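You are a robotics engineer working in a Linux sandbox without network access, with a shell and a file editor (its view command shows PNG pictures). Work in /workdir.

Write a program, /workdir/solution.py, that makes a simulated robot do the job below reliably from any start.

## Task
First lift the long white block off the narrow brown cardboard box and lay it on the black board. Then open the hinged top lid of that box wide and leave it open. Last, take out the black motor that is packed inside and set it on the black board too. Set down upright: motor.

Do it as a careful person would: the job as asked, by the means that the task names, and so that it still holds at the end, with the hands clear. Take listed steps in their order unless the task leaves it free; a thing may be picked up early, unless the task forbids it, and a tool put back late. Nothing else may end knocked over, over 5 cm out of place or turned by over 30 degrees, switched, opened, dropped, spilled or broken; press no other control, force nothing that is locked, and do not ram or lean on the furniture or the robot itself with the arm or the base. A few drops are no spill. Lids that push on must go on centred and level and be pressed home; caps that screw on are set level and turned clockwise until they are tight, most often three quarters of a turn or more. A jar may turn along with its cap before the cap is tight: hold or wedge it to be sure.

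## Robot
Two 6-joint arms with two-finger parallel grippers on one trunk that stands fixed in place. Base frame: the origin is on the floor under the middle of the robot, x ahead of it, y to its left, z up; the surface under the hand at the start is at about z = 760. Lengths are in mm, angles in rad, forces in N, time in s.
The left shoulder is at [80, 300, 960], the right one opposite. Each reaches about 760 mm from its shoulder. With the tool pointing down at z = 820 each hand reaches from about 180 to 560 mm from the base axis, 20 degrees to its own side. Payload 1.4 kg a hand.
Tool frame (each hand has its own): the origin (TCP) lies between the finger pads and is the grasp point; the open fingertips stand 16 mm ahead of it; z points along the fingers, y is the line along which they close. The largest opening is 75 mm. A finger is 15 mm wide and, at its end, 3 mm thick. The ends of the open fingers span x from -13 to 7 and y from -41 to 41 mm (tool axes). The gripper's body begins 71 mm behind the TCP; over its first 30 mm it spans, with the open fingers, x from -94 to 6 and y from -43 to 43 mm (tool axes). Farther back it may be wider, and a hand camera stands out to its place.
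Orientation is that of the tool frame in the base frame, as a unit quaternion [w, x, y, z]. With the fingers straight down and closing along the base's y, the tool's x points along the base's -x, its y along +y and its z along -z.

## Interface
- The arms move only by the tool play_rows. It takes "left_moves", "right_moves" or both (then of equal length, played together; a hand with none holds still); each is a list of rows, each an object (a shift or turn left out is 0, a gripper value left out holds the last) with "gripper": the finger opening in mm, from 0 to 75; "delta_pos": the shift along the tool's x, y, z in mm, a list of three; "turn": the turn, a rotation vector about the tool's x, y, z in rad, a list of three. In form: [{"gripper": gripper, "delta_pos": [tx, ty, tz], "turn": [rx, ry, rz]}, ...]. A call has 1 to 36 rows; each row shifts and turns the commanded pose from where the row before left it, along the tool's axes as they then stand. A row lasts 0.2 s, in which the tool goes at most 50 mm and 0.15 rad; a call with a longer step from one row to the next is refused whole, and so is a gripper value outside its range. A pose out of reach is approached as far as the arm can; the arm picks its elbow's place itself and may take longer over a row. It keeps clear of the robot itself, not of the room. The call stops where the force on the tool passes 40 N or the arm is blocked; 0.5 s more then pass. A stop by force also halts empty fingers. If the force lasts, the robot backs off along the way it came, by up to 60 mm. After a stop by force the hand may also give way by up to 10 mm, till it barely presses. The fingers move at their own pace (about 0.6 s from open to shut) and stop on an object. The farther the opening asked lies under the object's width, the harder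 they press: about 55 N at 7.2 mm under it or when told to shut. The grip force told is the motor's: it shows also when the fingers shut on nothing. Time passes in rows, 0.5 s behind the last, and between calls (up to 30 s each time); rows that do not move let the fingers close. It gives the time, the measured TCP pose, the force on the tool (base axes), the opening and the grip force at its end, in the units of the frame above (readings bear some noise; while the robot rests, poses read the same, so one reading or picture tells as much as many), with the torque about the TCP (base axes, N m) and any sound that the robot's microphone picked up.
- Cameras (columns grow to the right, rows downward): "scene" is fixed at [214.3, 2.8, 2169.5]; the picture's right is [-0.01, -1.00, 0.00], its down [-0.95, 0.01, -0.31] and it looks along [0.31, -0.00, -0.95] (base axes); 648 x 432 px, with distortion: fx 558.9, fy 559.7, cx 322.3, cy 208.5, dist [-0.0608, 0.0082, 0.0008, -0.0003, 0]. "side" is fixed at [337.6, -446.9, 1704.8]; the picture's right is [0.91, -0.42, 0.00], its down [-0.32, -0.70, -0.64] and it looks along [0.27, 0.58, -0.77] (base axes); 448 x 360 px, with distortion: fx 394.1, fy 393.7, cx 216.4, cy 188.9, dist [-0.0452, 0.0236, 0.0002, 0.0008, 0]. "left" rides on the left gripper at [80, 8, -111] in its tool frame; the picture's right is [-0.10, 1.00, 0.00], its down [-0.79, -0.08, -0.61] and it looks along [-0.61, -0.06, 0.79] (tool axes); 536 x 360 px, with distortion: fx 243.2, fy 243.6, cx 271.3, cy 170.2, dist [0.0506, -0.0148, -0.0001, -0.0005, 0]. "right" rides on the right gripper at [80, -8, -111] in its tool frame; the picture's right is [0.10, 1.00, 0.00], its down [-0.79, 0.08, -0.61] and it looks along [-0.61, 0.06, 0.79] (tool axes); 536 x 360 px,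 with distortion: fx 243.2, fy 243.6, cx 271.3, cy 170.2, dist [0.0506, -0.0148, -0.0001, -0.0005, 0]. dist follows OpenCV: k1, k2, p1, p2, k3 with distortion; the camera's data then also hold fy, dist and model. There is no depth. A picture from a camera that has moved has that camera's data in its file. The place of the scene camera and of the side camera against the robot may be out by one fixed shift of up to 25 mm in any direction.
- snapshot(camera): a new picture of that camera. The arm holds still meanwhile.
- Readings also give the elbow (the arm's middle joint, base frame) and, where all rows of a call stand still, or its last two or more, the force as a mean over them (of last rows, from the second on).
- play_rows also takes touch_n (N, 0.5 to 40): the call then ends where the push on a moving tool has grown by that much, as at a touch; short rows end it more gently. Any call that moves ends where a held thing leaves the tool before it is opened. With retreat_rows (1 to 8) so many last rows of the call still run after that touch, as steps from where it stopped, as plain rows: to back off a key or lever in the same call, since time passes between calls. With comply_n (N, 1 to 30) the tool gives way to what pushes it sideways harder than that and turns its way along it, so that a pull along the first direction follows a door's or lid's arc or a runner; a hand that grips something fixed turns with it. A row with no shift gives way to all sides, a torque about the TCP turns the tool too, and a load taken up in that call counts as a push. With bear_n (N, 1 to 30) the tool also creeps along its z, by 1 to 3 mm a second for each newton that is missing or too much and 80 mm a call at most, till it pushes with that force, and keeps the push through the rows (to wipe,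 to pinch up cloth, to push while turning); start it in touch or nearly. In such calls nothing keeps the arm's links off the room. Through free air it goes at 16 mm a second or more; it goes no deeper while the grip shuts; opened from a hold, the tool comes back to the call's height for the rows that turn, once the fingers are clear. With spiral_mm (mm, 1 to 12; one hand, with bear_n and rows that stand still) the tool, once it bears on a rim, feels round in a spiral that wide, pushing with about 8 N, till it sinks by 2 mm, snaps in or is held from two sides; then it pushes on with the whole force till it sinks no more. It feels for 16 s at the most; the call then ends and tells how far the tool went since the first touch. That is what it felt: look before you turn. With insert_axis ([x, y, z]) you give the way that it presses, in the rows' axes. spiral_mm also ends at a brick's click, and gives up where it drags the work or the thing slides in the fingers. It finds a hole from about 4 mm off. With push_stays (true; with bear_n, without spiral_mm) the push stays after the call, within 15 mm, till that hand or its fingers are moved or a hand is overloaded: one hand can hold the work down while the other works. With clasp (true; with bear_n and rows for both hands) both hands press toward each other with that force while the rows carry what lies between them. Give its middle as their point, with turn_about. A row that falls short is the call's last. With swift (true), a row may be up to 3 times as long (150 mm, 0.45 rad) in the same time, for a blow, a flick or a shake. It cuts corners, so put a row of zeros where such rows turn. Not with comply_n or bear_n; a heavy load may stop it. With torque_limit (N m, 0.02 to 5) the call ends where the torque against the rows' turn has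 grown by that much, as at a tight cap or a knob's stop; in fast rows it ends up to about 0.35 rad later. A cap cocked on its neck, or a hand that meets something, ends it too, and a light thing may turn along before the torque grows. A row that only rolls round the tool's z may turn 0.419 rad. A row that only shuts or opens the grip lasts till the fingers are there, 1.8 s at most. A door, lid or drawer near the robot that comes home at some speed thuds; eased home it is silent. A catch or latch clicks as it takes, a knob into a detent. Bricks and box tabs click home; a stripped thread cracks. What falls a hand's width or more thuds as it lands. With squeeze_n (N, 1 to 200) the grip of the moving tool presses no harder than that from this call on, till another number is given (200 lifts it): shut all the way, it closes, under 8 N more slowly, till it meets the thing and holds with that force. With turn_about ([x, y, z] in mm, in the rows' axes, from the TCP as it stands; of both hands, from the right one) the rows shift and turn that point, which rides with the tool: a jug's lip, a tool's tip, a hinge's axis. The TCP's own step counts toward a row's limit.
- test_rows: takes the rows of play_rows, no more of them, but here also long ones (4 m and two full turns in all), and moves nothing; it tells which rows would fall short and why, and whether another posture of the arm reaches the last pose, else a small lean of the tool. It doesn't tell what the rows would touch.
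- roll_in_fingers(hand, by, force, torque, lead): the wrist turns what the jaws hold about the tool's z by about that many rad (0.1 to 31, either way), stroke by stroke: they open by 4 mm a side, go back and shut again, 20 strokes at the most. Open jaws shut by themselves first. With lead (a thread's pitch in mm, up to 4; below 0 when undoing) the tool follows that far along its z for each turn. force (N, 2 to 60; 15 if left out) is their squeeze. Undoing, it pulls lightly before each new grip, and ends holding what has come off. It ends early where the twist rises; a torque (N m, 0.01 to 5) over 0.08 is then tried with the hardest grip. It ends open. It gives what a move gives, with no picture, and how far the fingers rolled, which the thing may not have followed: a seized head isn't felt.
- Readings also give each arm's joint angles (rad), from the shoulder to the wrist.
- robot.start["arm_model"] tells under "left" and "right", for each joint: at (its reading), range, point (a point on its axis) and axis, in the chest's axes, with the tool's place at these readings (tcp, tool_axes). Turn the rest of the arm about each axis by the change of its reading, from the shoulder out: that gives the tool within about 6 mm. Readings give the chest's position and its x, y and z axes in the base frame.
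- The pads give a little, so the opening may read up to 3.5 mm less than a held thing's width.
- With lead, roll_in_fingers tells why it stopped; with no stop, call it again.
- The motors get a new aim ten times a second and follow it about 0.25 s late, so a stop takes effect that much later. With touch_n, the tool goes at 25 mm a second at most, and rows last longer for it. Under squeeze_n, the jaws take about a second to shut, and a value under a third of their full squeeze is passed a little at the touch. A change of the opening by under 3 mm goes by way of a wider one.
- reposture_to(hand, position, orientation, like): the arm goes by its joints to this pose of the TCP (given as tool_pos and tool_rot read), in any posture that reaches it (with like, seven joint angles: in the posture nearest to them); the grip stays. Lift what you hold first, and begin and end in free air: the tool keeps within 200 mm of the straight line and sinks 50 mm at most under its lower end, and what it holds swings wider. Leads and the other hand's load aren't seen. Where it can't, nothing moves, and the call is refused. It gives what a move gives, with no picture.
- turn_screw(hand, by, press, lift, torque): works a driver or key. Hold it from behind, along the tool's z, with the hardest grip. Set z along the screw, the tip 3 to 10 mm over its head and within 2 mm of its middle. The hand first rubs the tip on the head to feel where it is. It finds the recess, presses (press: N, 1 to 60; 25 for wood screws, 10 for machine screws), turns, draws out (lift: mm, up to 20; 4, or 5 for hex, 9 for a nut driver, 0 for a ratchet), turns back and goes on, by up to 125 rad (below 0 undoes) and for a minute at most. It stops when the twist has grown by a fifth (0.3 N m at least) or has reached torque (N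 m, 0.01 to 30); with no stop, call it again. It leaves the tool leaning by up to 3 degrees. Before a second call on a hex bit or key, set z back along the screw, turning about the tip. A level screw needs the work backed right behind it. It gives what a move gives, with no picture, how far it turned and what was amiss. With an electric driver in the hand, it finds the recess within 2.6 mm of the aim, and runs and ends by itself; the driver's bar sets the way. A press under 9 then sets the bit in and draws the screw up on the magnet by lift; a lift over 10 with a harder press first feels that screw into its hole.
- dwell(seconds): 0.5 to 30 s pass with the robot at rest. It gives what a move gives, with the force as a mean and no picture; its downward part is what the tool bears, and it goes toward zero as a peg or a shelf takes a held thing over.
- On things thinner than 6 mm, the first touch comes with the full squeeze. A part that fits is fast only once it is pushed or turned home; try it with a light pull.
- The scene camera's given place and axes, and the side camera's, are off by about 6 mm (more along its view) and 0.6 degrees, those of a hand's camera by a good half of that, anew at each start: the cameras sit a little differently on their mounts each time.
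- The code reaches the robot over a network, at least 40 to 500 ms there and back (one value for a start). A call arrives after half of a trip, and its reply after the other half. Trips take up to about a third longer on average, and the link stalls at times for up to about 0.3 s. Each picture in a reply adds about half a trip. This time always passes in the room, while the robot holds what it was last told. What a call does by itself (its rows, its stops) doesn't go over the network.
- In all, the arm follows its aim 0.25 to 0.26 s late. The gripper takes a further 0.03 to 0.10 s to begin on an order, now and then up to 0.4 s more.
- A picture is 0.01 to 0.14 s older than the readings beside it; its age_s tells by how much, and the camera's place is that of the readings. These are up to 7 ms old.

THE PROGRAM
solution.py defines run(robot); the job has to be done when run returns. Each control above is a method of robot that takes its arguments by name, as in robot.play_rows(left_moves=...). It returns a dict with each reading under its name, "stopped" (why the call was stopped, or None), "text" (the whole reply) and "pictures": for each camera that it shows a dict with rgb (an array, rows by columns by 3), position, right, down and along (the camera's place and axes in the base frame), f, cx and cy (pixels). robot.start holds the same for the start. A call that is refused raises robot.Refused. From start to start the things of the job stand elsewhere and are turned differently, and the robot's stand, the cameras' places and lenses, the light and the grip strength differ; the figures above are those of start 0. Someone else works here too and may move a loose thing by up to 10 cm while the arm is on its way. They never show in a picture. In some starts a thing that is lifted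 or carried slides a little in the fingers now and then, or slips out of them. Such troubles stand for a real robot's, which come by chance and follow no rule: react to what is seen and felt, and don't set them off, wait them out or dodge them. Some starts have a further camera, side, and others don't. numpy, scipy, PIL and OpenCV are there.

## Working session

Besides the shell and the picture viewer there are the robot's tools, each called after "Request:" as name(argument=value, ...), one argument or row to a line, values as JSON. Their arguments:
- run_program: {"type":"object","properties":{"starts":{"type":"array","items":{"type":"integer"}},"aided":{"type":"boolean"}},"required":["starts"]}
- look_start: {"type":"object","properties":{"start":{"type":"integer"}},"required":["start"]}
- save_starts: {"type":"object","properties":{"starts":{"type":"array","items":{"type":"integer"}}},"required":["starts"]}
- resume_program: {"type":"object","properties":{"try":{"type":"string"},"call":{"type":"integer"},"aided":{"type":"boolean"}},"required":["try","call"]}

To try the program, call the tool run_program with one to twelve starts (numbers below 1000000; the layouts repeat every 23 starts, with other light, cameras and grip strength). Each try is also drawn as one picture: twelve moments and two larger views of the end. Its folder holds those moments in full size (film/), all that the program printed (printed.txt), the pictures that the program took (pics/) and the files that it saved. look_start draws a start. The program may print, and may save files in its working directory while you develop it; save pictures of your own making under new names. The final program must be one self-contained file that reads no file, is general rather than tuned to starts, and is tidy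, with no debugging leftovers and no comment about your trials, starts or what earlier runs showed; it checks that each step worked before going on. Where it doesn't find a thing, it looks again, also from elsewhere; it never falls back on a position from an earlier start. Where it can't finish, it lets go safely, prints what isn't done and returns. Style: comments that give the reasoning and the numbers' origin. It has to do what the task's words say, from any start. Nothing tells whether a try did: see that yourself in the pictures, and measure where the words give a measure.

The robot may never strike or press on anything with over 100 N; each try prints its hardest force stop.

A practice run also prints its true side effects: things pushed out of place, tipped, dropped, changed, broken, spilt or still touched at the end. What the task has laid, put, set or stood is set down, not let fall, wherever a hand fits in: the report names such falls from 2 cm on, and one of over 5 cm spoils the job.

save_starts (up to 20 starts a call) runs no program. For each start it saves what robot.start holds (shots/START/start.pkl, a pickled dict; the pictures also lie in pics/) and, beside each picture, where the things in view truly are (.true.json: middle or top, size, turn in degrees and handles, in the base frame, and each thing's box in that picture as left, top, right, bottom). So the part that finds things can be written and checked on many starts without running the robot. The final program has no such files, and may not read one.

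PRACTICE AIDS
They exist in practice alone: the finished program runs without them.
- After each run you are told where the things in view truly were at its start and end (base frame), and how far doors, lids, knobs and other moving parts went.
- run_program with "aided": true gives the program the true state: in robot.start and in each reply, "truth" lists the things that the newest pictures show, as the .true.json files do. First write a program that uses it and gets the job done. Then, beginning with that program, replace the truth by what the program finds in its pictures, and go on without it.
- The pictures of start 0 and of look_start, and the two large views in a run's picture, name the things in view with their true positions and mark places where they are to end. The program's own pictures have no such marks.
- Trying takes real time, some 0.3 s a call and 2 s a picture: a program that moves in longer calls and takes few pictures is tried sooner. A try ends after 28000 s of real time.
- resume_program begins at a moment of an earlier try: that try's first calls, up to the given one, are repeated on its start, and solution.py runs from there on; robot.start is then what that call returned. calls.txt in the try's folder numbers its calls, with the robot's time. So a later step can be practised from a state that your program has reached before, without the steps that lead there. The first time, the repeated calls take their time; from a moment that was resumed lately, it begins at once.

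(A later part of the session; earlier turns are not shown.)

View /workdir/v/a.png

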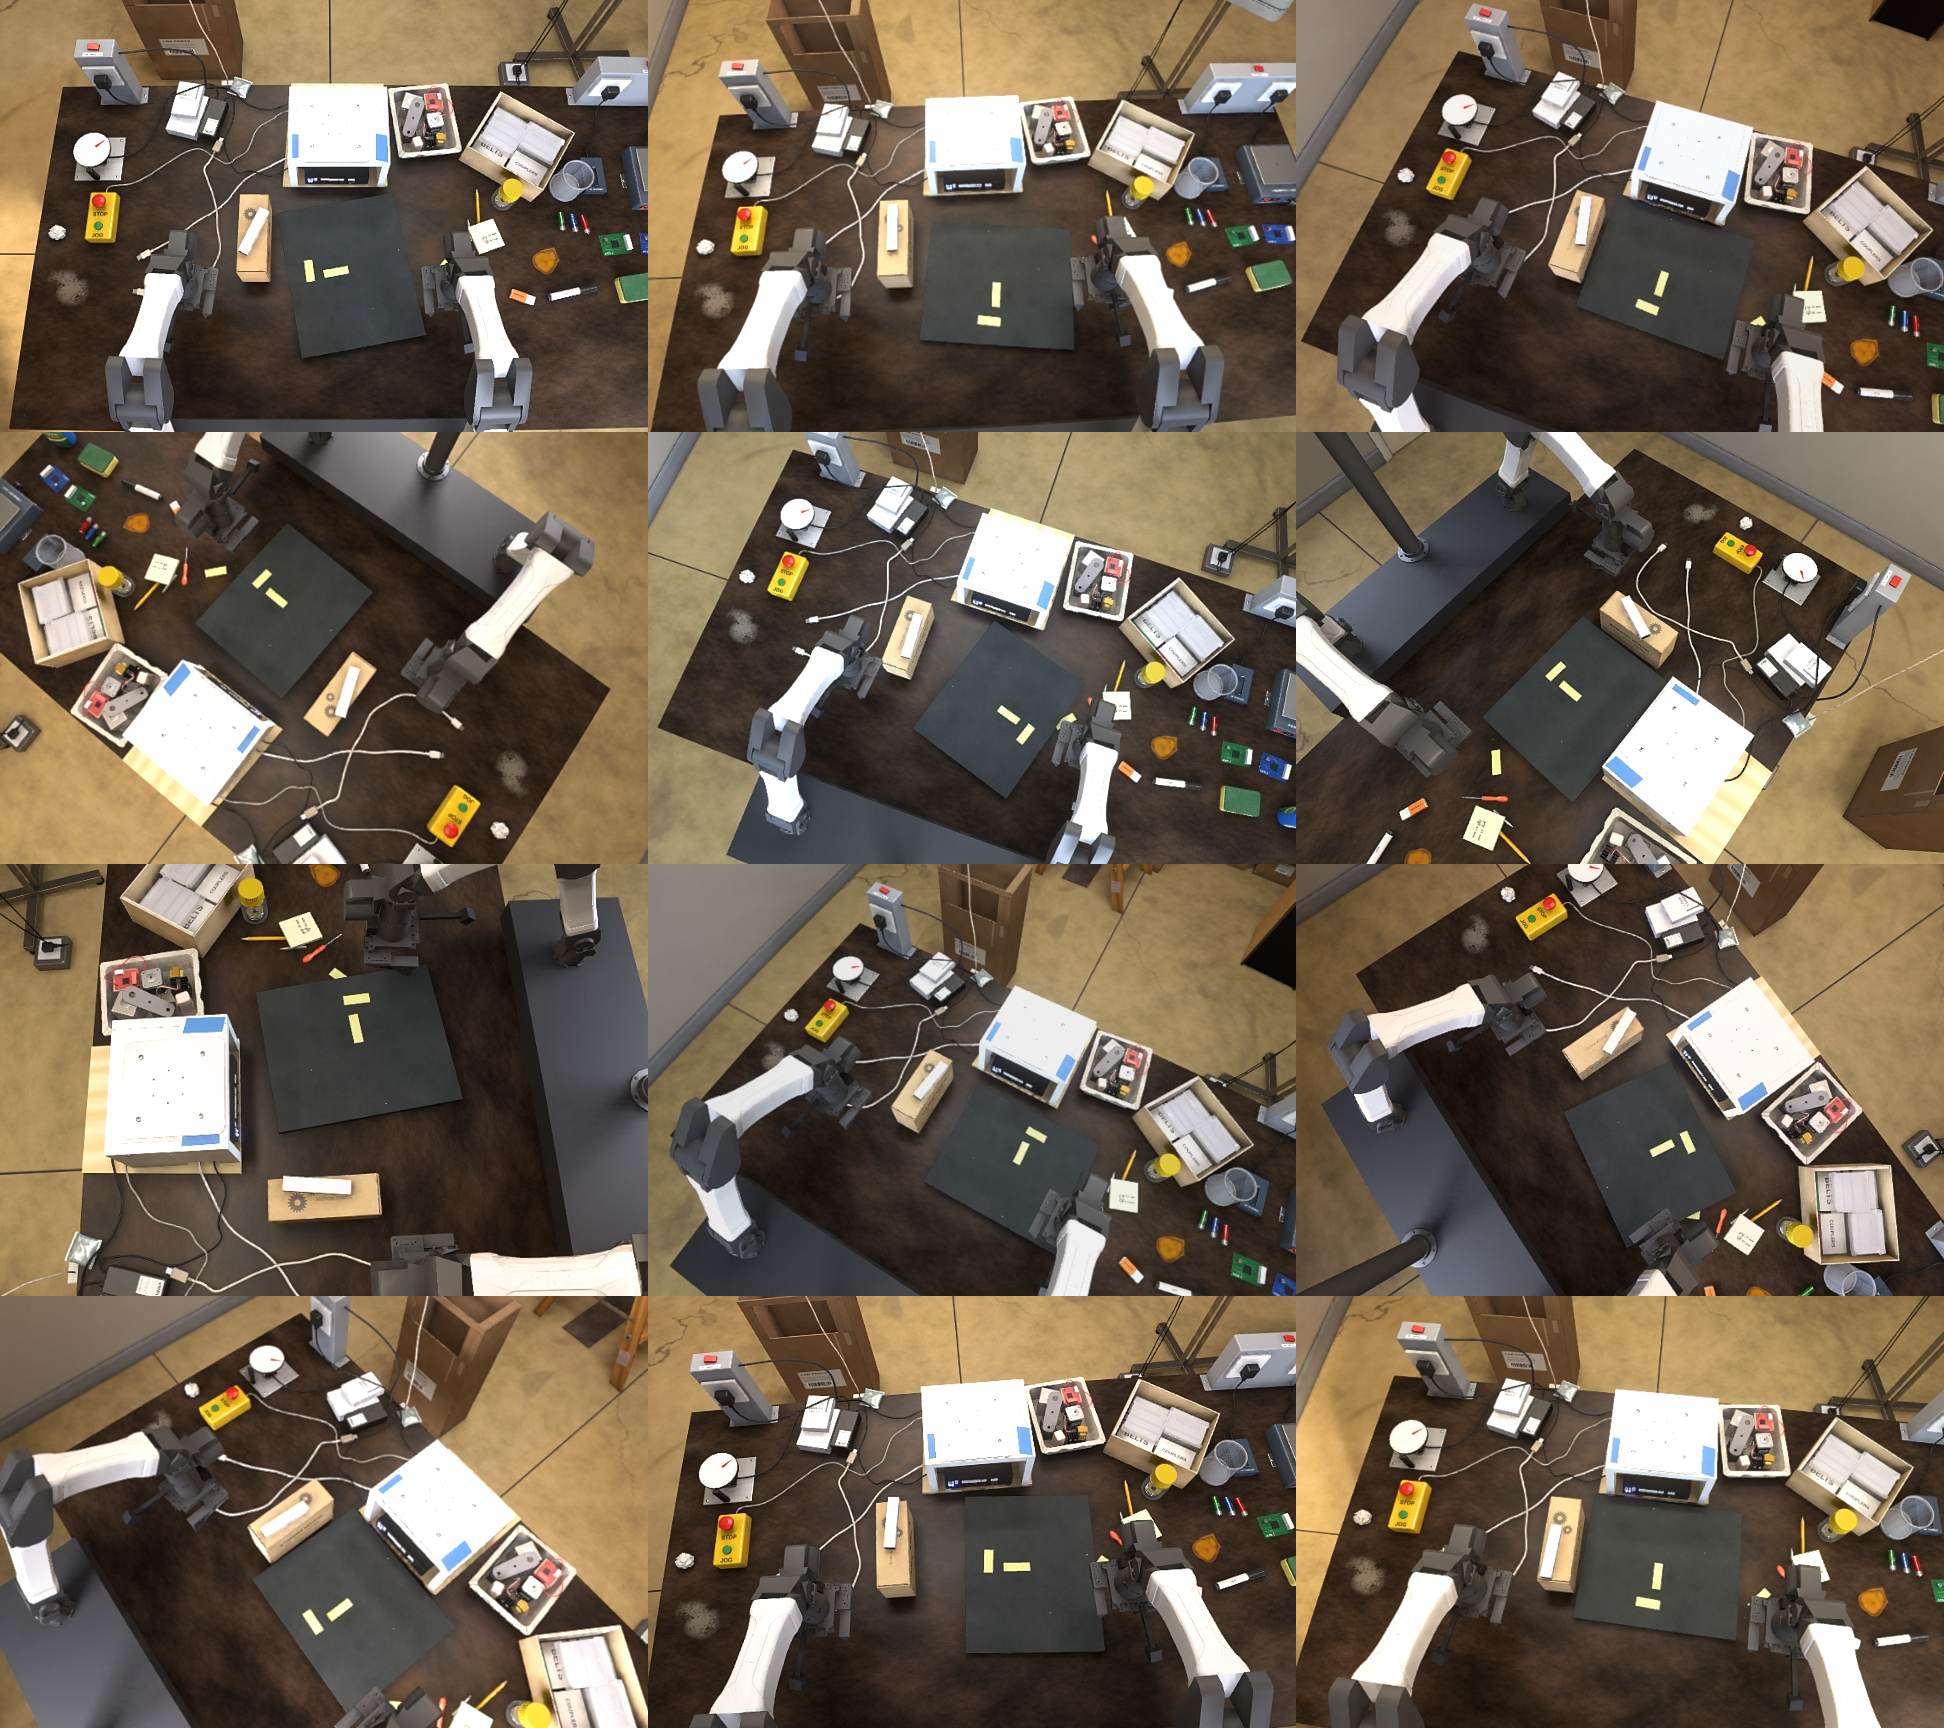

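View /workdir/v/b.png

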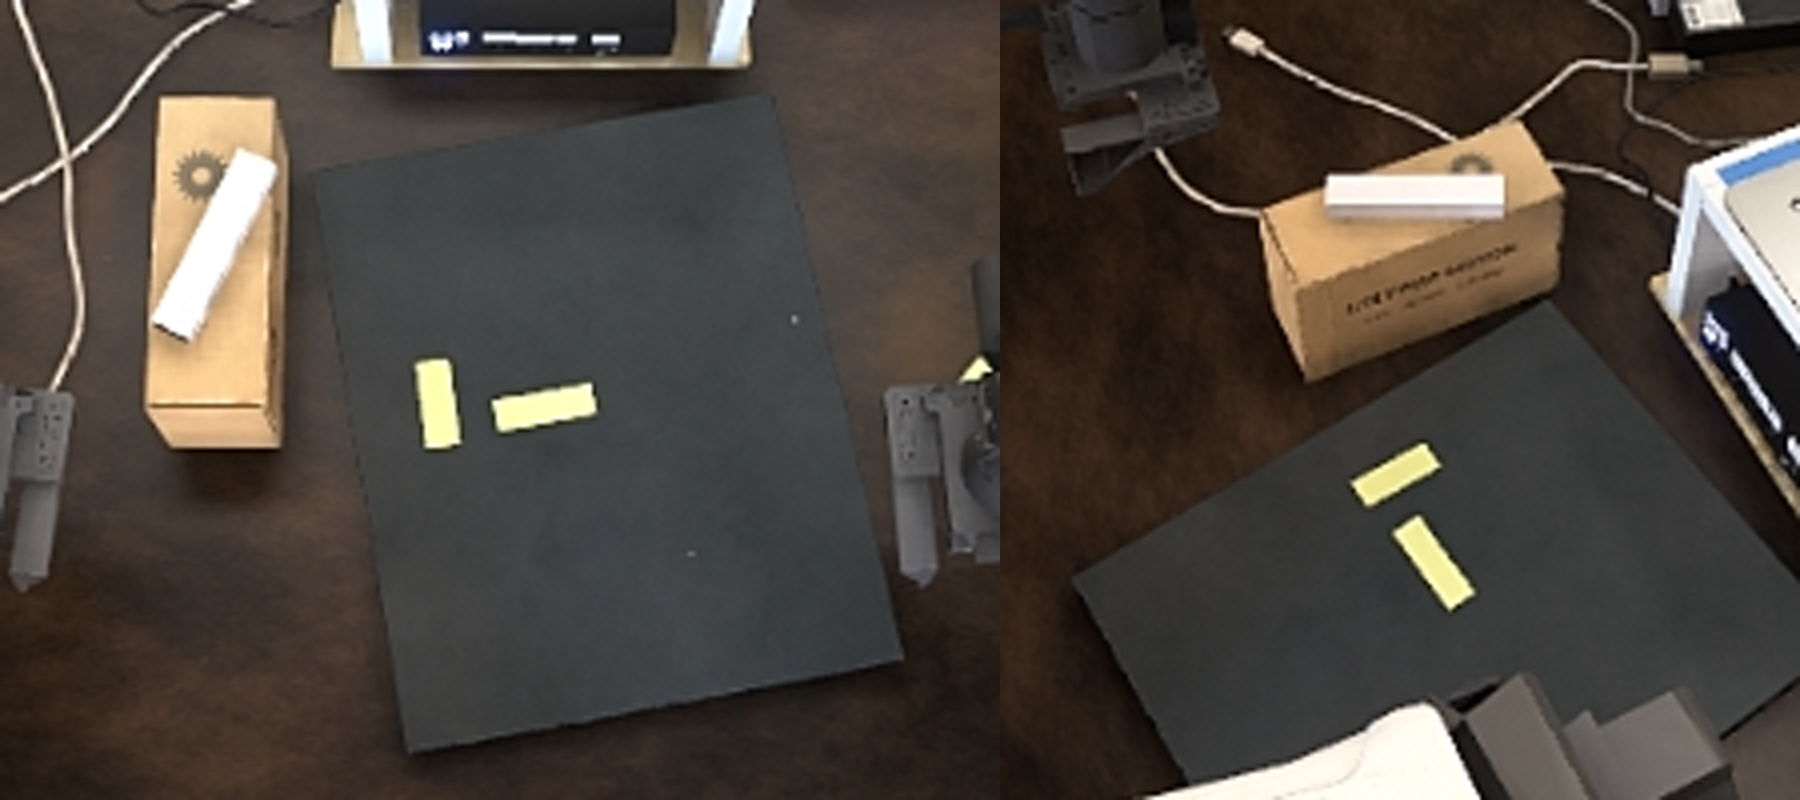

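```bash
cd /workdir; cat > kin.py <<'E'
import numpy as np
from scipy.spatial.transform import Rotation as Rot
from scipy.optimize import least_squares
def qmat(q): return Rot.from_quat([q[1],q[2],q[3],q[0]]).as_matrix()
def orient(yaw,tilt,roll=0.):
    "fingers down, then leaned forward by tilt, about vertical by yaw, rolled about tool z (deg)"
    D=np.diag([-1.,1,-1])
    return Rot.from_euler('z',yaw,degrees=True).as_matrix()@Rot.from_euler('y',-tilt,degrees=True).as_matrix()@D@Rot.from_euler('z',roll,degrees=True).as_matrix()
class Model:
    def __init__(s,start,hand):
        m=start['arm_model'][hand]
        s.at=np.array(m['at']);s.rng=np.array(m['range']);s.pt=np.array(m['point']);s.ax=np.array(m['axis'])
        s.tcp=np.array(m['tcp']);s.R=np.array(m['tool_axes']).T
        s.c=np.array(start['chest position']);s.free=[0,1,3,4,5,6]
    def fk(s,q):
        R=np.eye(3);t=np.zeros(3)
        for i in s.free:
            Ri=Rot.from_rotvec(s.ax[i]/np.linalg.norm(s.ax[i])*(q[i]-s.at[i])).as_matrix()
            t=t+R@(s.pt[i]-Ri@s.pt[i]);R=R@Ri
        return s.c+R@s.tcp+t,R@s.R
    def ik(s,p,R,q0=None):
        q=(s.at if q0 is None else np.array(q0)).copy()
        def f(x):
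            q[s.free]=x;a,B=s.fk(q)
            return np.r_[a-p,300*Rot.from_matrix(B@R.T).as_rotvec()]
        r=least_squares(f,np.clip(q[s.free],s.rng[s.free,0]+1e-3,s.rng[s.free,1]-1e-3),bounds=(s.rng[s.free,0],s.rng[s.free,1]))
        q[s.free]=r.x
        return q,np.linalg.norm(r.fun)
E
python3 -c "
from kin import *
import pickle
np.set_printoptions(precision=2,suppress=True)
st=pickle.load(open('shots/0/start.pkl','rb'))
m=Model(st,'left')
for p in [(500,160,875),(560,160,883),(635,150,883),(591,160,820),(640,160,820),(540,160,820),(500,0,790),(450,-50,790)]:
  for tilt in (0,10,20,30,45,60,90):
    q,e=m.ik(np.array(p),orient(0,tilt));print(p,tilt,q,round(e,1))
"
```

```text
(500, 160, 875) 0 [0.28 1.09 0.   0.6  1.46 1.57 0.28] 0.0
(500, 160, 875) 10 [0.3  0.81 0.   1.09 1.08 1.62 0.29] 0.0
(500, 160, 875) 20 [0.32 0.64 0.   1.4  0.77 1.68 0.3 ] 0.0
(500, 160, 875) 30 [0.34 0.5  0.   1.66 0.48 1.74 0.3 ] 0.0
(500, 160, 875) 45 [0.38 0.36 0.   1.99 0.04 1.83 0.27] 0.0
(500, 160, 875) 60 [ 0.41  0.32  0.    2.26 -0.44  1.93  0.22] 0.0
(500, 160, 875) 90 [ 0.47  0.63  0.    2.5  -1.54  2.05  0.01] 8.8
(560, 160, 883) 0 [0.25 1.25 0.   0.28 1.54 1.57 0.26] 39.8
(560, 160, 883) 10 [0.27 1.25 0.   0.24 1.47 1.62 0.26] 9.1
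(560, 160, 883) 20 [0.28 0.9  0.   0.9  1.   1.67 0.27] 0.0
(560, 160, 883) 30 [0.3  0.71 0.   1.29 0.64 1.72 0.26] 0.0
(560, 160, 883) 45 [0.33 0.54 0.   1.69 0.16 1.8  0.24] 0.0
(560, 160, 883) 60 [ 0.35  0.47  0.    1.99 -0.34  1.88  0.18] 0.0
(560, 160, 883) 90 [ 0.4   0.71  0.    2.28 -1.42  1.97  0.  ] 0.0
(635, 150, 883) 0 [0.24 1.29 0.   0.24 1.42 1.57 0.25] 96.7
(635, 150, 883) 10 [0.25 1.28 0.   0.24 1.32 1.61 0.25] 65.1
(635, 150, 883) 20 [0.26 1.27 0.   0.24 1.22 1.66 0.24] 33.3
(635, 150, 883) 30 [0.28 1.27 0.   0.24 1.12 1.71 0.24] 1.3
(635, 150, 883) 45 [0.3  0.82 0.   1.21 0.35 1.78 0.21] 0.0
(635, 150, 883) 60 [ 0.32  0.71  0.    1.59 -0.18  1.85  0.16] 0.0
(635, 150, 883) 90 [ 0.35  0.85  0.    1.93 -1.21  1.92  0.  ] 0.0
(591, 160, 820) 0 [0.24 1.38 0.   0.24 1.41 1.57 0.24] 50.6
(591, 160, 820) 10 [0.25 1.37 0.   0.24 1.32 1.61 0.25] 19.0
(591, 160, 820) 20 [0.27 1.12 0.   0.75 0.94 1.66 0.25] 0.0
(591, 160, 820) 30 [0.28 0.91 0.   1.19 0.53 1.71 0.24] 0.0
(591, 160, 820) 45 [0.31 0.75 0.   1.61 0.02 1.78 0.22] 0.0
(591, 160, 820) 60 [ 0.33  0.71  0.    1.89 -0.49  1.86  0.17] 0.0
(591, 160, 820) 90 [ 0.37  0.99  0.    2.09 -1.51  1.94  0.  ] 0.0
(640, 160, 820) 0 [0.22 1.39 0.   0.24 1.33 1.57 0.23] 87.3
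(640, 160, 820) 10 [0.23 1.39 0.   0.24 1.23 1.61 0.23] 55.3
(640, 160, 820) 20 [0.24 1.39 0.   0.24 1.13 1.65 0.23] 23.2
(640, 160, 820) 30 [0.26 1.19 0.   0.66 0.79 1.7  0.22] 0.0
(640, 160, 820) 45 [0.28 0.92 0.   1.3  0.16 1.77 0.2 ] 0.0
(640, 160, 820) 60 [ 0.3   0.84  0.    1.63 -0.36  1.83  0.15] 0.0
(640, 160, 820) 90 [ 0.33  1.06  0.    1.86 -1.35  1.9   0.  ] 0.0
(540, 160, 820) 0 [0.26 1.38 0.   0.24 1.5  1.57 0.26] 12.3
(540, 160, 820) 10 [0.28 1.06 0.   0.85 1.06 1.62 0.27] 0.0
(540, 160, 820) 20 [0.29 0.85 0.   1.25 0.7  1.67 0.28] 0.0
(540, 160, 820) 30 [0.31 0.72 0.   1.54 0.38 1.72 0.27] 0.0
(540, 160, 820) 45 [ 0.34  0.6   0.    1.88 -0.09  1.81  0.25] 0.0
(540, 160, 820) 60 [ 0.37  0.59  0.    2.13 -0.6   1.89  0.19] 0.0
(540, 160, 820) 90 [ 0.42  0.88  0.    2.28 -1.54  2.    0.02] 17.4
(500, 0, 790) 0 [0.55 1.44 0.   0.24 1.4  1.57 0.56] 29.5
(500, 0, 790) 10 [0.58 1.43 0.   0.24 1.32 1.67 0.58] 2.1
(500, 0, 790) 20 [0.62 1.07 0.   0.95 0.83 1.77 0.59] 0.0
(500, 0, 790) 30 [0.65 0.93 0.   1.27 0.51 1.88 0.58] 0.0
(500, 0, 790) 45 [0.7  0.81 0.   1.61 0.07 2.05 0.54] 0.0
(500, 0, 790) 60 [ 0.76  0.8   0.    1.84 -0.4   2.21  0.44] 0.0
(500, 0, 790) 90 [ 0.83  1.12  0.    1.96 -1.51  2.4   0.  ] 0.0
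(450, -50, 790) 0 [0.68 1.44 0.   0.24 1.42 1.57 0.68] 20.2
(450, -50, 790) 10 [0.71 1.28 0.   0.54 1.19 1.68 0.71] 0.0
(450, -50, 790) 20 [0.75 1.05 0.   1.   0.83 1.81 0.72] 0.0
(450, -50, 790) 30 [0.79 0.92 0.   1.28 0.56 1.93 0.72] 0.0
(450, -50, 790) 45 [0.86 0.82 0.   1.58 0.16 2.13 0.68] 0.0
(450, -50, 790) 60 [ 0.92  0.81  0.    1.8  -0.28  2.33  0.58] 0.0
(450, -50, 790) 90 [ 1.    1.13  0.    1.92 -1.48  2.57  0.  ] 0.0
```

```bash
cd /workdir; cat > devbase.py <<'E'
import pickle
np.set_printoptions(precision=2,suppress=True,linewidth=200)
class Dev:
    def __init__(s,robot,hand='left'):
        s.r=robot;s.h=hand;s.last=robot.start;s.n=0
        s.cp,s.cR=s.pose()
    def pose(s): return np.array(s.last[s.h+'_tool_pos']),qmat(s.last[s.h+'_tool_rot'])
    def rows(s,p,R,step=30,turn=.12,grip=None,p0=None,R0=None):
        if p0 is None: p0,R0=s.cp,s.cR
        p=np.array(p,float)
        rv=Rot.from_matrix(R0.T@R).as_rotvec()
        n=max(1,int(np.ceil(max(np.linalg.norm(p-p0)/step,np.linalg.norm(rv)/turn))))
        out=[]
        for i in range(n):
            Ri=R0@Rot.from_rotvec(rv*i/n).as_matrix()
            row={'delta_pos':list(map(float,Ri.T@(p-p0)/n)),'turn':list(map(float,rv/n))}
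            if grip is not None: row['gripper']=grip
            out.append(row)
        return out
    def play(s,rows,**k):
        s.last=s.r.play_rows(**{s.h+'_moves':rows},**k);return s.last
    def show(s,tag=''):
        p,R=s.pose();h=s.h
        print(tag,'t',s.last['time'],'pos',p,'dp',p-s.cp,'dR',np.degrees(Rot.from_matrix(R@s.cR.T).as_rotvec()),'F',s.last[h+'_ft_force'],'op',s.last[h+'_opening'],s.last[h+'_grasp_force'],'stop',s.last['stopped'],list(s.last.get('pictures',{})))
    def go(s,p,R,step=30,turn=.12,grip=None,tag='',**k):
        rows=s.rows(p,R,step,turn,grip)
        while rows:
            s.play(rows[:36],**k);rows=rows[36:]
        s.cp,s.cR=np.array(p,float),R
        s.show(tag)
    def snap(s,cam=None,tag=''):
        r=s.r.snapshot(camera=cam or s.h)
        pickle.dump((r,s.last),open(f'snap{s.n:02d}{tag}.pkl','wb'));s.n+=1
        return r
E
cat > mk.sh <<'E'
#!/bin/bash
cat kin.py devbase.py "$@" > solution.py
E
chmod +x mk.sh
cat > e1.py <<'E'
def run(robot):
    d=Dev(robot)
    d.go([400,300,980],orient(0,10),tag='up')
    print(d.last['text'])
    d.go([480,160,1000],orient(0,10),tag='a'); r=d.snap(); print(r['text'], r.keys())
    d.go([480,160,1000],orient(0,10),tag='a2')
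    d.go([540,160,970],orient(0,25),tag='b'); d.snap()
    d.go([450,160,930],orient(0,20),tag='c'); d.snap()
    d.go([440,160,880],orient(0,30),tag='d'); d.snap()
    d.go([455,160,860],orient(0,60),tag='e'); d.snap()
    d.go([440,160,960],orient(0,30),tag='f')
    d.go([500,260,940],orient(-50,20),tag='g'); d.snap()
    d.go([520,240,900],orient(-60,30),tag='h'); d.snap()
    d.go([450,300,980],orient(0,10),tag='up')
E
./mk.sh e1.py
```

```text
(no output)
```

Request:
run_program(
  starts=[0],
  aided=true,
)

```text
start 0: the program ran to its end; ended at 19 s after 18 calls; force stops 0; side effects: none; picture: runs/003_start0/film.png
truly, at the start (base frame, mm): white block middle [592.0, 156.0, 883.0]; black board middle [515.0, -78.0, 768.0], turned -170.0 degrees; cardboard box lid middle [588.0, 160.0, 874.0], turned to -0.0 degrees (shut 0.0, open 150.0); yellow sticky flag middle [524.0, -318.0, 760.0], turned 138.0 degrees; flat usb plug middle [466.0, 456.0, 764.0], turned -5.0 degrees; small screwdriver middle [563.0, -394.0, 767.0], turned -53.0 degrees; usb lead middle [616.0, 304.0, 764.0]; cardboard box middle [591.0, 160.0, 816.0], turned 90.0 degrees; data plug middle [562.0, 456.0, 764.0], turned 30.0 degrees; eraser middle [450.0, -520.0, 766.0], turned -110.0 degrees; sticky note pad middle [610.0, -439.0, 769.0], turned -70.0 degrees; yellow sticky flag middle [513.0, -42.0, 779.0], turned 101.0 degrees; yellow pencil middle [664.0, -426.0, 764.0], turned -92.0 degrees; yellow sticky flag middle [518.0, 24.0, 777.0], turned 8.0 degrees; data lead middle [717.0, 243.0, 766.0]; jog button middle [630.0, 570.0, 803.0], slid to -0.0 (shut 0.0, open 3.0)
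truly, at the end (base frame, mm): white block middle [592.0, 156.0, 883.0]; black board middle [515.0, -78.0, 768.0], turned -170.0 degrees; cardboard box lid middle [588.0, 160.0, 874.0], turned to -0.0 degrees (shut 0.0, open 150.0); yellow sticky flag middle [524.0, -318.0, 760.0], turned 138.0 degrees; small screwdriver middle [563.0, -394.0, 767.0], turned -53.0 degrees; eraser middle [450.0, -520.0, 766.0], turned -110.0 degrees; cardboard box middle [591.0, 160.0, 816.0], turned 90.0 degrees; usb lead middle [616.0, 304.0, 764.0]; driver bit middle [629.0, -398.0, 763.0], turned -88.0 degrees; sticky note pad middle [610.0, -439.0, 769.0], turned -70.0 degrees; data plug middle [562.0, 456.0, 764.0], turned 30.0 degrees; yellow sticky flag middle [513.0, -42.0, 779.0], turned 101.0 degrees; yellow pencil middle [664.0, -426.0, 764.0], turned -92.0 degrees; yellow sticky flag middle [518.0, 24.0, 777.0], turned 8.0 degrees; data lead middle [717.0, 243.0, 766.0]; jog button middle [630.0, 570.0, 803.0], slid to -0.0 (shut 0.0, open 3.0)
truly, parts that move: cardboard box lid turns from 0 (shut) to 150 (open) degrees: -0 at the start, -0 to -0 on the way, -0 at the end; jog button slides from 0 (shut) to 3 (open) mm: -0 at the start, -0 to -0 on the way, -0 at the end; self test button slides from 0 (shut) to 2 (open) mm: -0 at the start, -0 to -0 on the way, -0 at the end
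up t 1.4 pos [398.7 299.6 975.3] dp [-1.3 -0.4 -4.7] dR [ 0.13  0.94 -0.22] F [-2.1, -0.4, -2.7] op 75.0 0.0 stop None []
time: 1.4
left_tool_pos: [398.7, 299.6, 975.3]
left_tool_rot: [0.079, 0.002, 0.997, 0.001]
left_ft_force: [-2.1, -0.4, -2.7]
left_moment: [0.02, -0.03, 0.02]
left_opening: 75.0
left_grasp_force: 0.0
left_joint angles: [0.002, 0.276, 0.0, 1.513, 1.194, 1.573, -0.003]
left_elbow: [153.0, 298.7, 1213.1]
right_tool_pos: [397.4, -298.4, 884.4]
right_tool_rot: [0.001, -0.002, 1.0, 0.003]
right_ft_force: [0.9, -0.5, 0.8]
right_moment: [0.0, 0.0, 0.0]
right_opening: 75.2
right_grasp_force: 0.2
right_joint angles: [0.002, 0.466, 0.0, 1.63, 1.042, 1.566, -0.003]
right_elbow: [199.2, -301.3, 1194.5]
left joints allow a turn about the tool's z of: [2.094, -2.094]
chest position: [0.1, -0.0, 960.3]
chest axes: [[1.0, 0.0, 0.0], [0.0, 1.0, 0.0], [0.0, 0.0, 1.0]]
a t 3.3 pos [ 479.1  167.3 1001. ] dp [-0.9  7.3  1. ] dR [-1.   -1.48 -0.43] F [-9.7, 2.8, -6.5] op 75.0 0.0 stop None []
taken dict_keys(['stopped', 'text', 'taken', 'truth', 'pictures'])
a2 t 4.3 pos [ 479.1  167.2 1001.1] dp [-0.9  7.2  1.1] dR [-1.   -1.48 -0.43] F [-10.0, 3.5, -6.0] op 75.0 0.1 stop None []
b t 5.6 pos [533.8 164.7 963.7] dp [-6.2  4.7 -6.3] dR [-0.5   0.65  0.12] F [6.5, -1.4, 2.1] op 75.0 0.0 stop None []
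c t 7.2 pos [444.8 170.3 926. ] dp [-5.2 10.3 -4. ] dR [ 0.13  0.19 -0.09] F [5.1, -0.2, 1.1] op 75.0 0.0 stop None []
d t 8.6 pos [434.9 168.6 875.9] dp [-5.1  8.6 -4.1] dR [-0.11  0.45 -0.03] F [7.2, -2.2, -0.7] op 75.0 0.1 stop None []
e t 10.4 pos [452.4 166.7 863.3] dp [-2.6  6.7  3.3] dR [-0.61 -0.51 -0.09] F [0.7, 0.7, 1.8] op 75.0 0.0 stop None []
f t 12.3 pos [433.8 166.3 958.7] dp [-6.2  6.3 -1.3] dR [ 0.03 -0.74 -0.11] F [-5.2, 1.8, -2.1] op 75.0 0.1 stop None []
g t 14.7 pos [493.8 267.  940.4] dp [-6.2  7.   0.4] dR [ 0.1  -0.36  0.21] F [-7.8, -0.4, -2.5] op 75.0 0.1 stop None []
h t 16.1 pos [514.5 246.  904.6] dp [-5.5  6.   4.6] dR [ 0.33 -0.79  0.36] F [2.1, -0.2, 1.8] op 75.0 0.1 stop None []
up t 18.9 pos [443.5 306.5 974.2] dp [-6.5  6.5 -5.8] dR [-0.52  0.36 -0.62] F [-1.8, -0.9, -2.9] op 75.0 0.1 stop None []
```

```bash
cd /workdir; ls runs/003_start0 runs/003_start0/*/; cat runs/003_start0/calls.txt | head; cat > mont.py <<'E'
import sys,cv2,numpy as np,glob
# usage: mont.py out cols scale files...
out,cols,sc=sys.argv[1],int(sys.argv[2]),float(sys.argv[3]);fs=sys.argv[4:]
ims=[]
for f in fs:
    i=cv2.imread(f)
    if 'left' in f or 'right' in f: i=np.ascontiguousarray(i[::-1,::-1])
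    i=cv2.resize(i,(int(536*sc),int(360*sc)),interpolation=cv2.INTER_CUBIC if sc>=1 else cv2.INTER_AREA)
    cv2.putText(i,f.split('/')[-1][:-4],(4,14),0,.5,(0,255,255),1);ims.append(i)
while len(ims)%cols: ims.append(ims[0]*0)
cv2.imwrite(out,np.vstack([np.hstack(ims[i:i+cols]) for i in range(0,len(ims),cols)]))
E
python3 mont.py v/a.png 3 1 $(ls runs/003_start0/pics/*left.png | tail -7)
```

```text
runs/003_start0:
calls.txt
film
film.png
pics
printed.txt
snap00.pkl
snap01.pkl
snap02.pkl
snap03.pkl
snap04.pkl
snap05.pkl
snap06.pkl
solution.py

runs/003_start0/film/:
00_0s.png
01_0s.png
02_6s.png
03_6s.png
04_6s.png
05_12s.png
06_12s.png
07_19s.png
08_19s.png
09_19s.png
10_19s.png
11_19s.png

runs/003_start0/pics/:
000_left.json
000_left.png
000_right.json
000_right.png
000_scene.json
000_scene.png
000_side.json
000_side.png
003_left.json
003_left.png
007_left.json
007_left.png
009_left.json
009_left.png
011_left.json
011_left.png
013_left.json
013_left.png
017_left.json
017_left.png
019_left.json
019_left.png
1 1.4 s play_rows
2 3.3 s play_rows
3 3.4 s snapshot
4 4.3 s play_rows
5 5.6 s play_rows
6 5.7 s snapshot
7 7.2 s play_rows
8 7.3 s snapshot
9 8.6 s play_rows
10 8.7 s snapshot
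```

View /workdir/v/a.png

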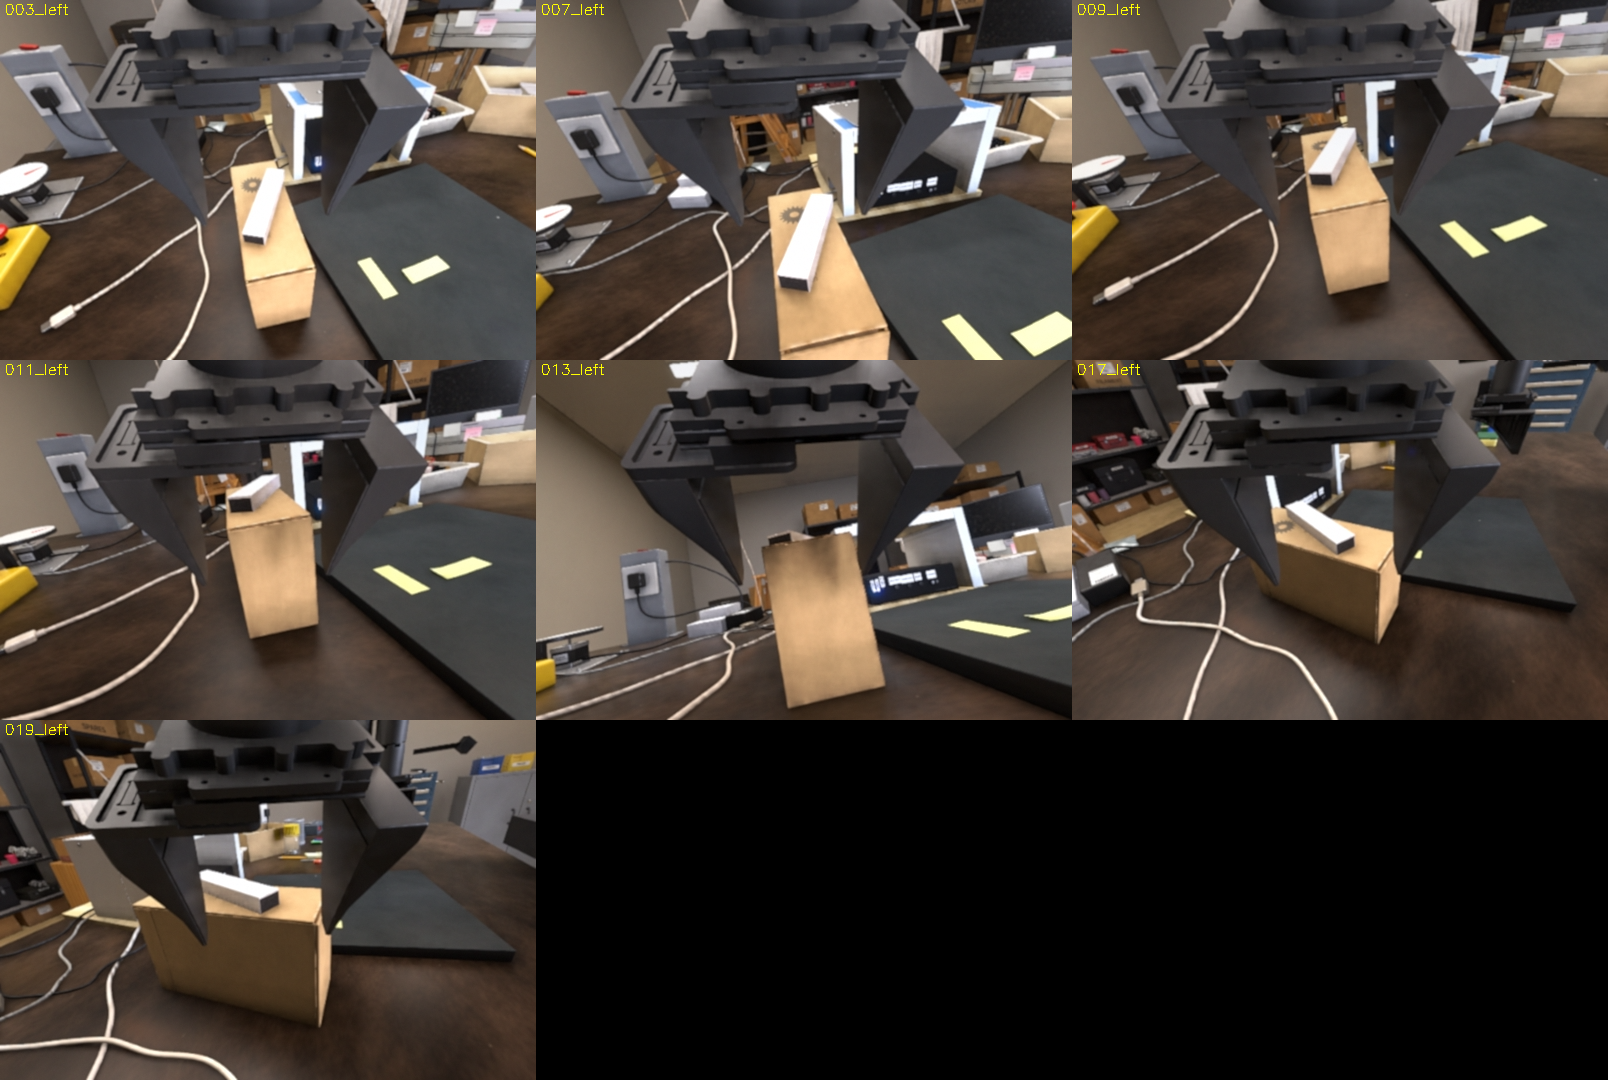

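```bash
cd /workdir; python3 -c "
import cv2,numpy as np
def c(n,x,y,w=160,h=110,k=5):
    i=cv2.imread(f'runs/003_start0/pics/{n:03d}_left.png')[::-1,::-1]
    return cv2.resize(i[y:y+h,x:x+w],None,fx=k,fy=k,interpolation=cv2.INTER_CUBIC)
cv2.imwrite('v/a.png',np.vstack([np.hstack([c(11,190,100),c(13,200,140)]),np.hstack([c(17,180,130),c(19,190,140)])]))
"
```

```text
(no output)
```

View /workdir/v/a.png

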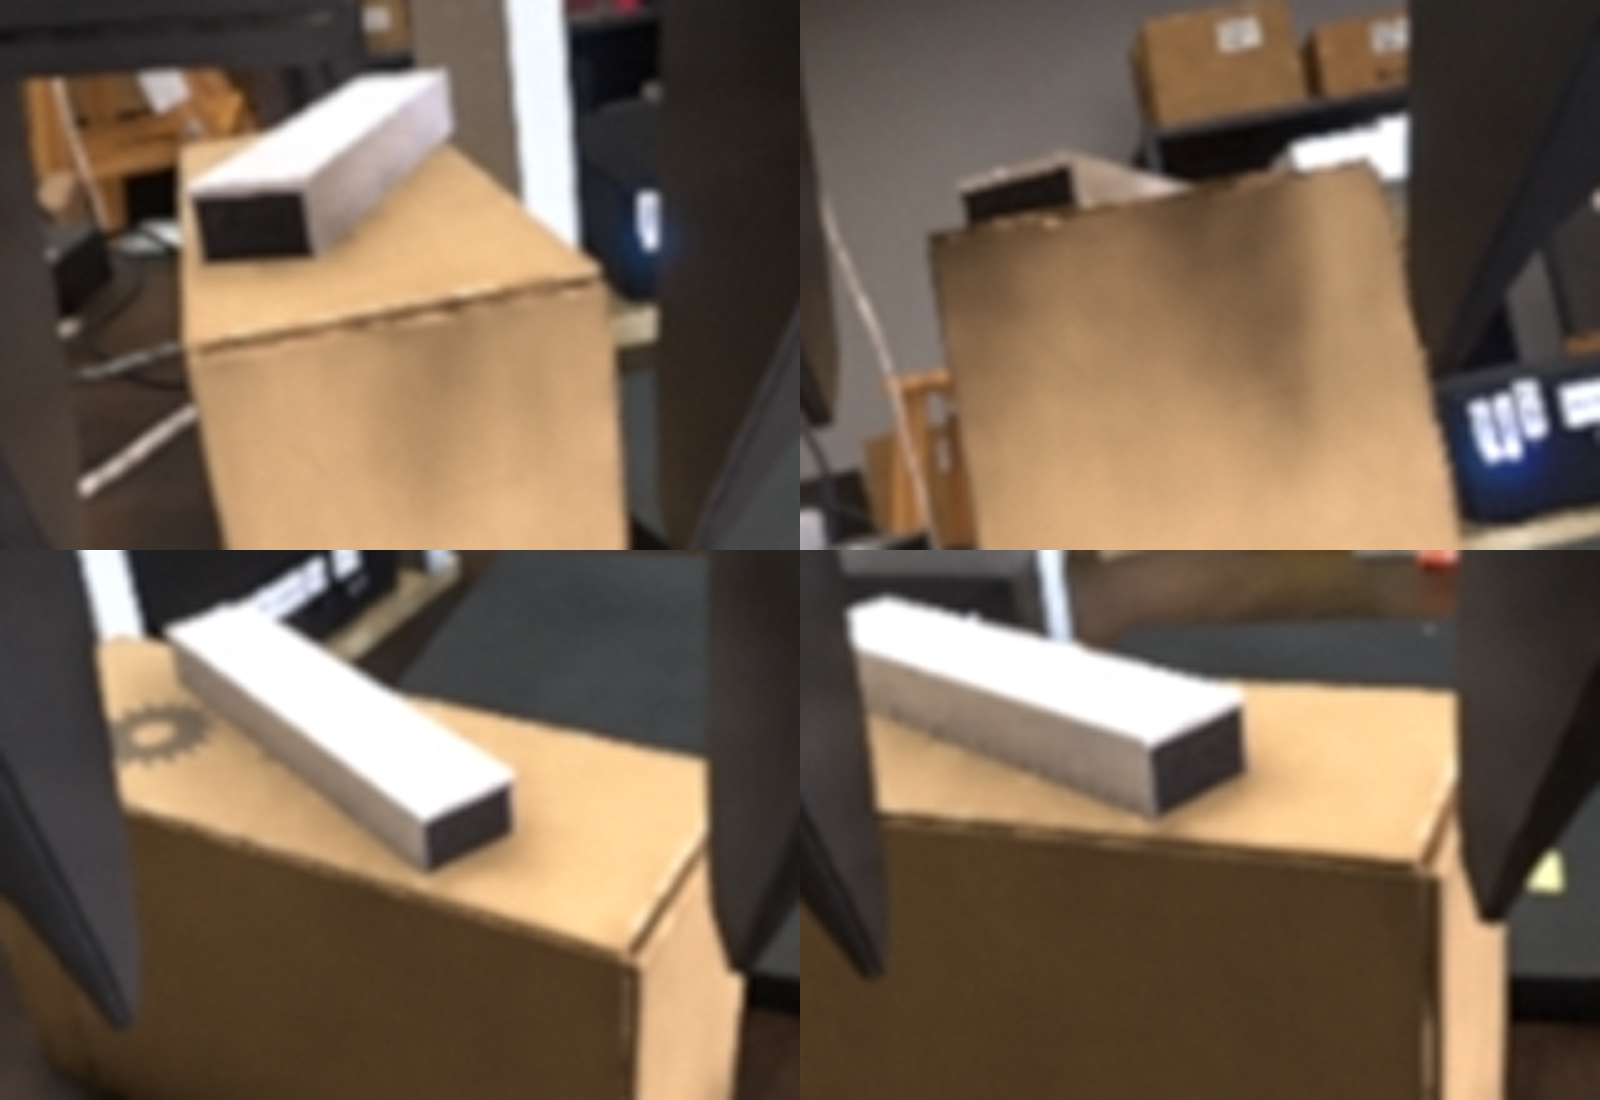

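```bash
cd /workdir; cat > cam.py <<'E'
import numpy as np,cv2
def cR(pic): return np.array([pic['right'],pic['down'],pic['along']]).T
def proj(pic,P,R=None,t=None):
    R=cR(pic) if R is None else R; t=pic['position'] if t is None else t
    X=(np.asarray(P,float)-t)@R
    x,y=X[...,0]/X[...,2],X[...,1]/X[...,2]
    k1,k2,p1,p2,k3=pic['dist'];r=x*x+y*y;g=1+k1*r+k2*r*r+k3*r**3
    return np.stack([pic['f']*(x*g+2*p1*x*y+p2*(r+2*x*x))+pic['cx'],pic['fy']*(y*g+p1*(r+2*y*y)+2*p2*x*y)+pic['cy']],-1)
def boxedges(c,s,yaw=0):
    import itertools
    a=np.radians(yaw);R=np.array([[np.cos(a),-np.sin(a),0],[np.sin(a),np.cos(a),0],[0,0,1]])
    V=np.array(list(itertools.product((-.5,.5),repeat=3)))
    return [(c+R@(V[i]*s),c+R@(V[j]*s)) for i in range(8) for j in range(i) if np.abs(V[i]-V[j]).sum()==1]
def draw(img,pic,edges,col,k=1,R=None,t=None):
    for a,b in edges:
        u=proj(pic,np.linspace(a,b,12),R,t)
        cv2.polylines(img,[np.int32(((u+.5)*k-.5)*16)],False,col,1,cv2.LINE_AA,4)
E
python3 -c "
from cam import *
import pickle
ims=[]
for i in (0,1,3,4,5,6):
    r,l=pickle.load(open(f'runs/003_start0/snap{i:02d}.pkl','rb'))
    p=r['pictures']['left'];im=p['rgb'][:,:,::-1].copy()
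    draw(im,p,boxedges(np.array([591,160,817.5]),np.array([196,71,115])),(0,255,0))
    draw(im,p,boxedges(np.array([515,-78,768.5]),np.array([378,312,17]),-170),(0,255,255))
    ims.append(im[::-1,::-1])
cv2.imwrite('v/a.png',np.vstack([np.hstack(ims[:3]),np.hstack(ims[3:])]))
print(r['truth'][:3] if isinstance(r['truth'],list) else r['truth'])
"
```

```text
[{'name': 'white block', 'centre': [592.0, 156.0, 883.0], 'corners': [[650.0, 143.0, 883.0], [544.0, 191.0, 883.0], [534.0, 169.0, 883.0], [640.0, 121.0, 883.0]], 'top_z': 891.0}, {'name': 'black board', 'centre': [515.0, -78.0, 768.0], 'size': [378.0, 312.0, 17.0], 'yaw': -170.0, 'tilt': 0, 'foot_top_z': [760.0, 777.0]}, {'name': 'cardboard box lid', 'centre': [588.0, 160.0, 874.0], 'handles': [[498.0, 160.0, 874.0]], 'moves': 'turns', 'axis': [0.0, 1.0, 0.0], 'pivot': [689.0, 160.0, 874.0], 'now': -0.0, 'shut_open': [0.0, 150.0]}]/workdir/cam.py:17: RuntimeWarning: invalid value encountered in cast
  cv2.polylines(img,[np.int32(((u+.5)*k-.5)*16)],False,col,1,cv2.LINE_AA,4)
```

View /workdir/v/a.png

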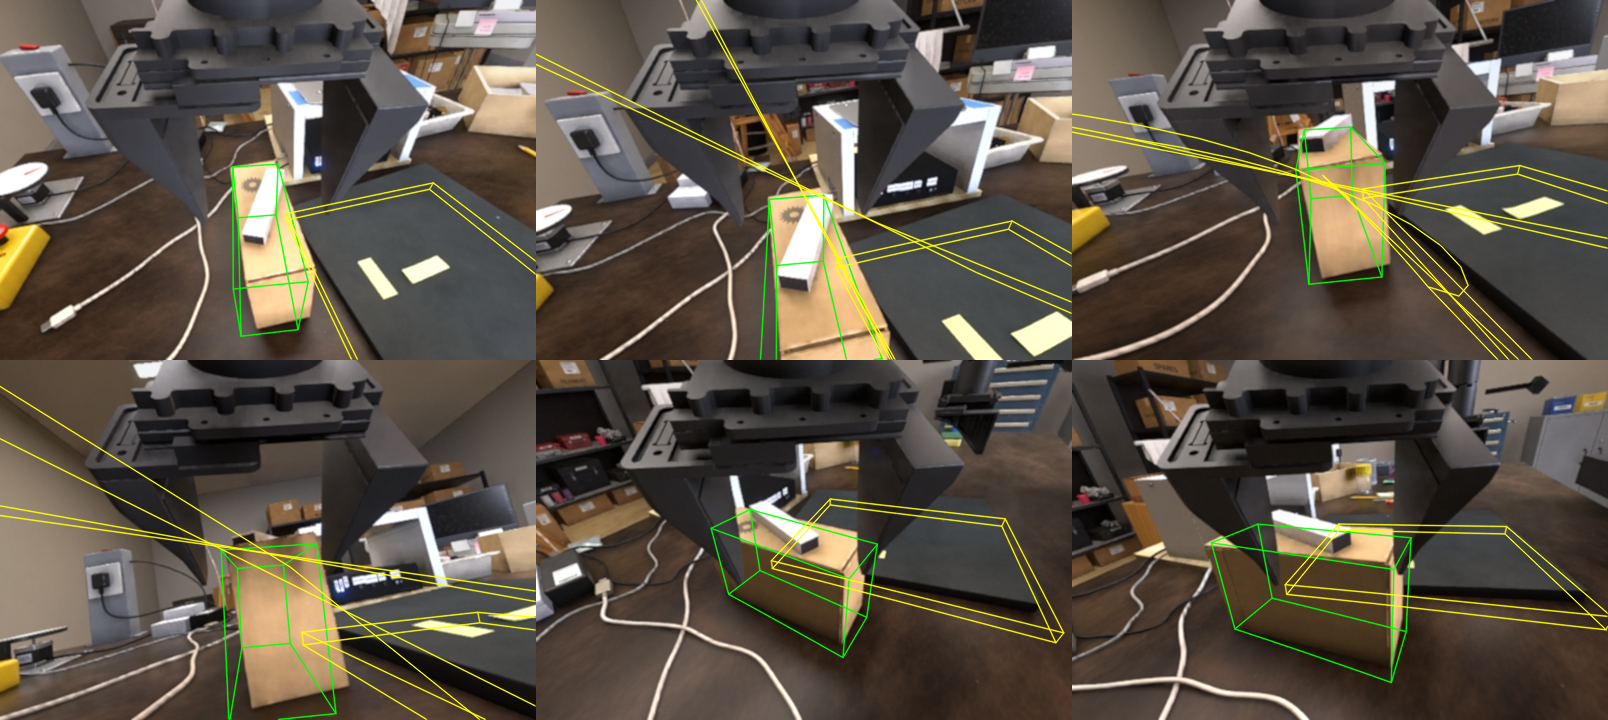

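```bash
cd /workdir; cat >> devbase.py <<'E'
    def servo(s,p,R,n=2,tag='',**k):
        p=np.array(p,float)
        s.go(p+getattr(s,'off',0),R,tag=tag,**k)
        for i in range(n):
            e=p-s.pose()[0]
            if np.linalg.norm(e)<1.2: break
            s.go(s.cp+e,R,tag=tag+'+',**k)
    def grip(s,g,**k):
        s.play([{'gripper':g}],**k);s.show('grip')
    def truth(s,*names):
        r=s.r.snapshot(camera='scene')
        for t in r.get('truth',[]):
            if any(n in t['name'] for n in names): print('   ',t)
E
cat > e2.py <<'E'
def run(robot):
    d=Dev(robot)
    d.go([400,300,980],orient(0,10),tag='up')
    R=orient(-24,32)
    d.servo([570,166,950],R,tag='pre',grip=50); d.snap()
    d.servo([590,157,915],R,tag='pre2'); d.snap()
    d.go(d.cp+[0,0,-18],R,tag='down',step=5); d.snap()
    d.grip(0,squeeze_n=20); d.snap()
    d.go(d.cp+[0,0,50],R,tag='lift',step=15); d.snap(); d.truth('block','box')
    R2=orient(-40,32)
    d.go([440,20,930],R2,tag='over'); d.snap()
    d.servo([420,-30,830],R2,tag='low'); d.snap();d.truth('block')
    d.go(d.cp+[0,0,-50],R2,tag='touch',step=4,touch_n=4);d.snap();d.truth('block')
    print(d.last['text'])
    d.cp,d.cR=d.pose()
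    d.grip(50);d.truth('block')
    d.go(d.cp+[0,0,120],R2,tag='up')
    d.go([440,160,930],orient(0,30),tag='front');d.snap();d.truth('block')
E
./mk.sh e2.py
```

```text
(no output)
```

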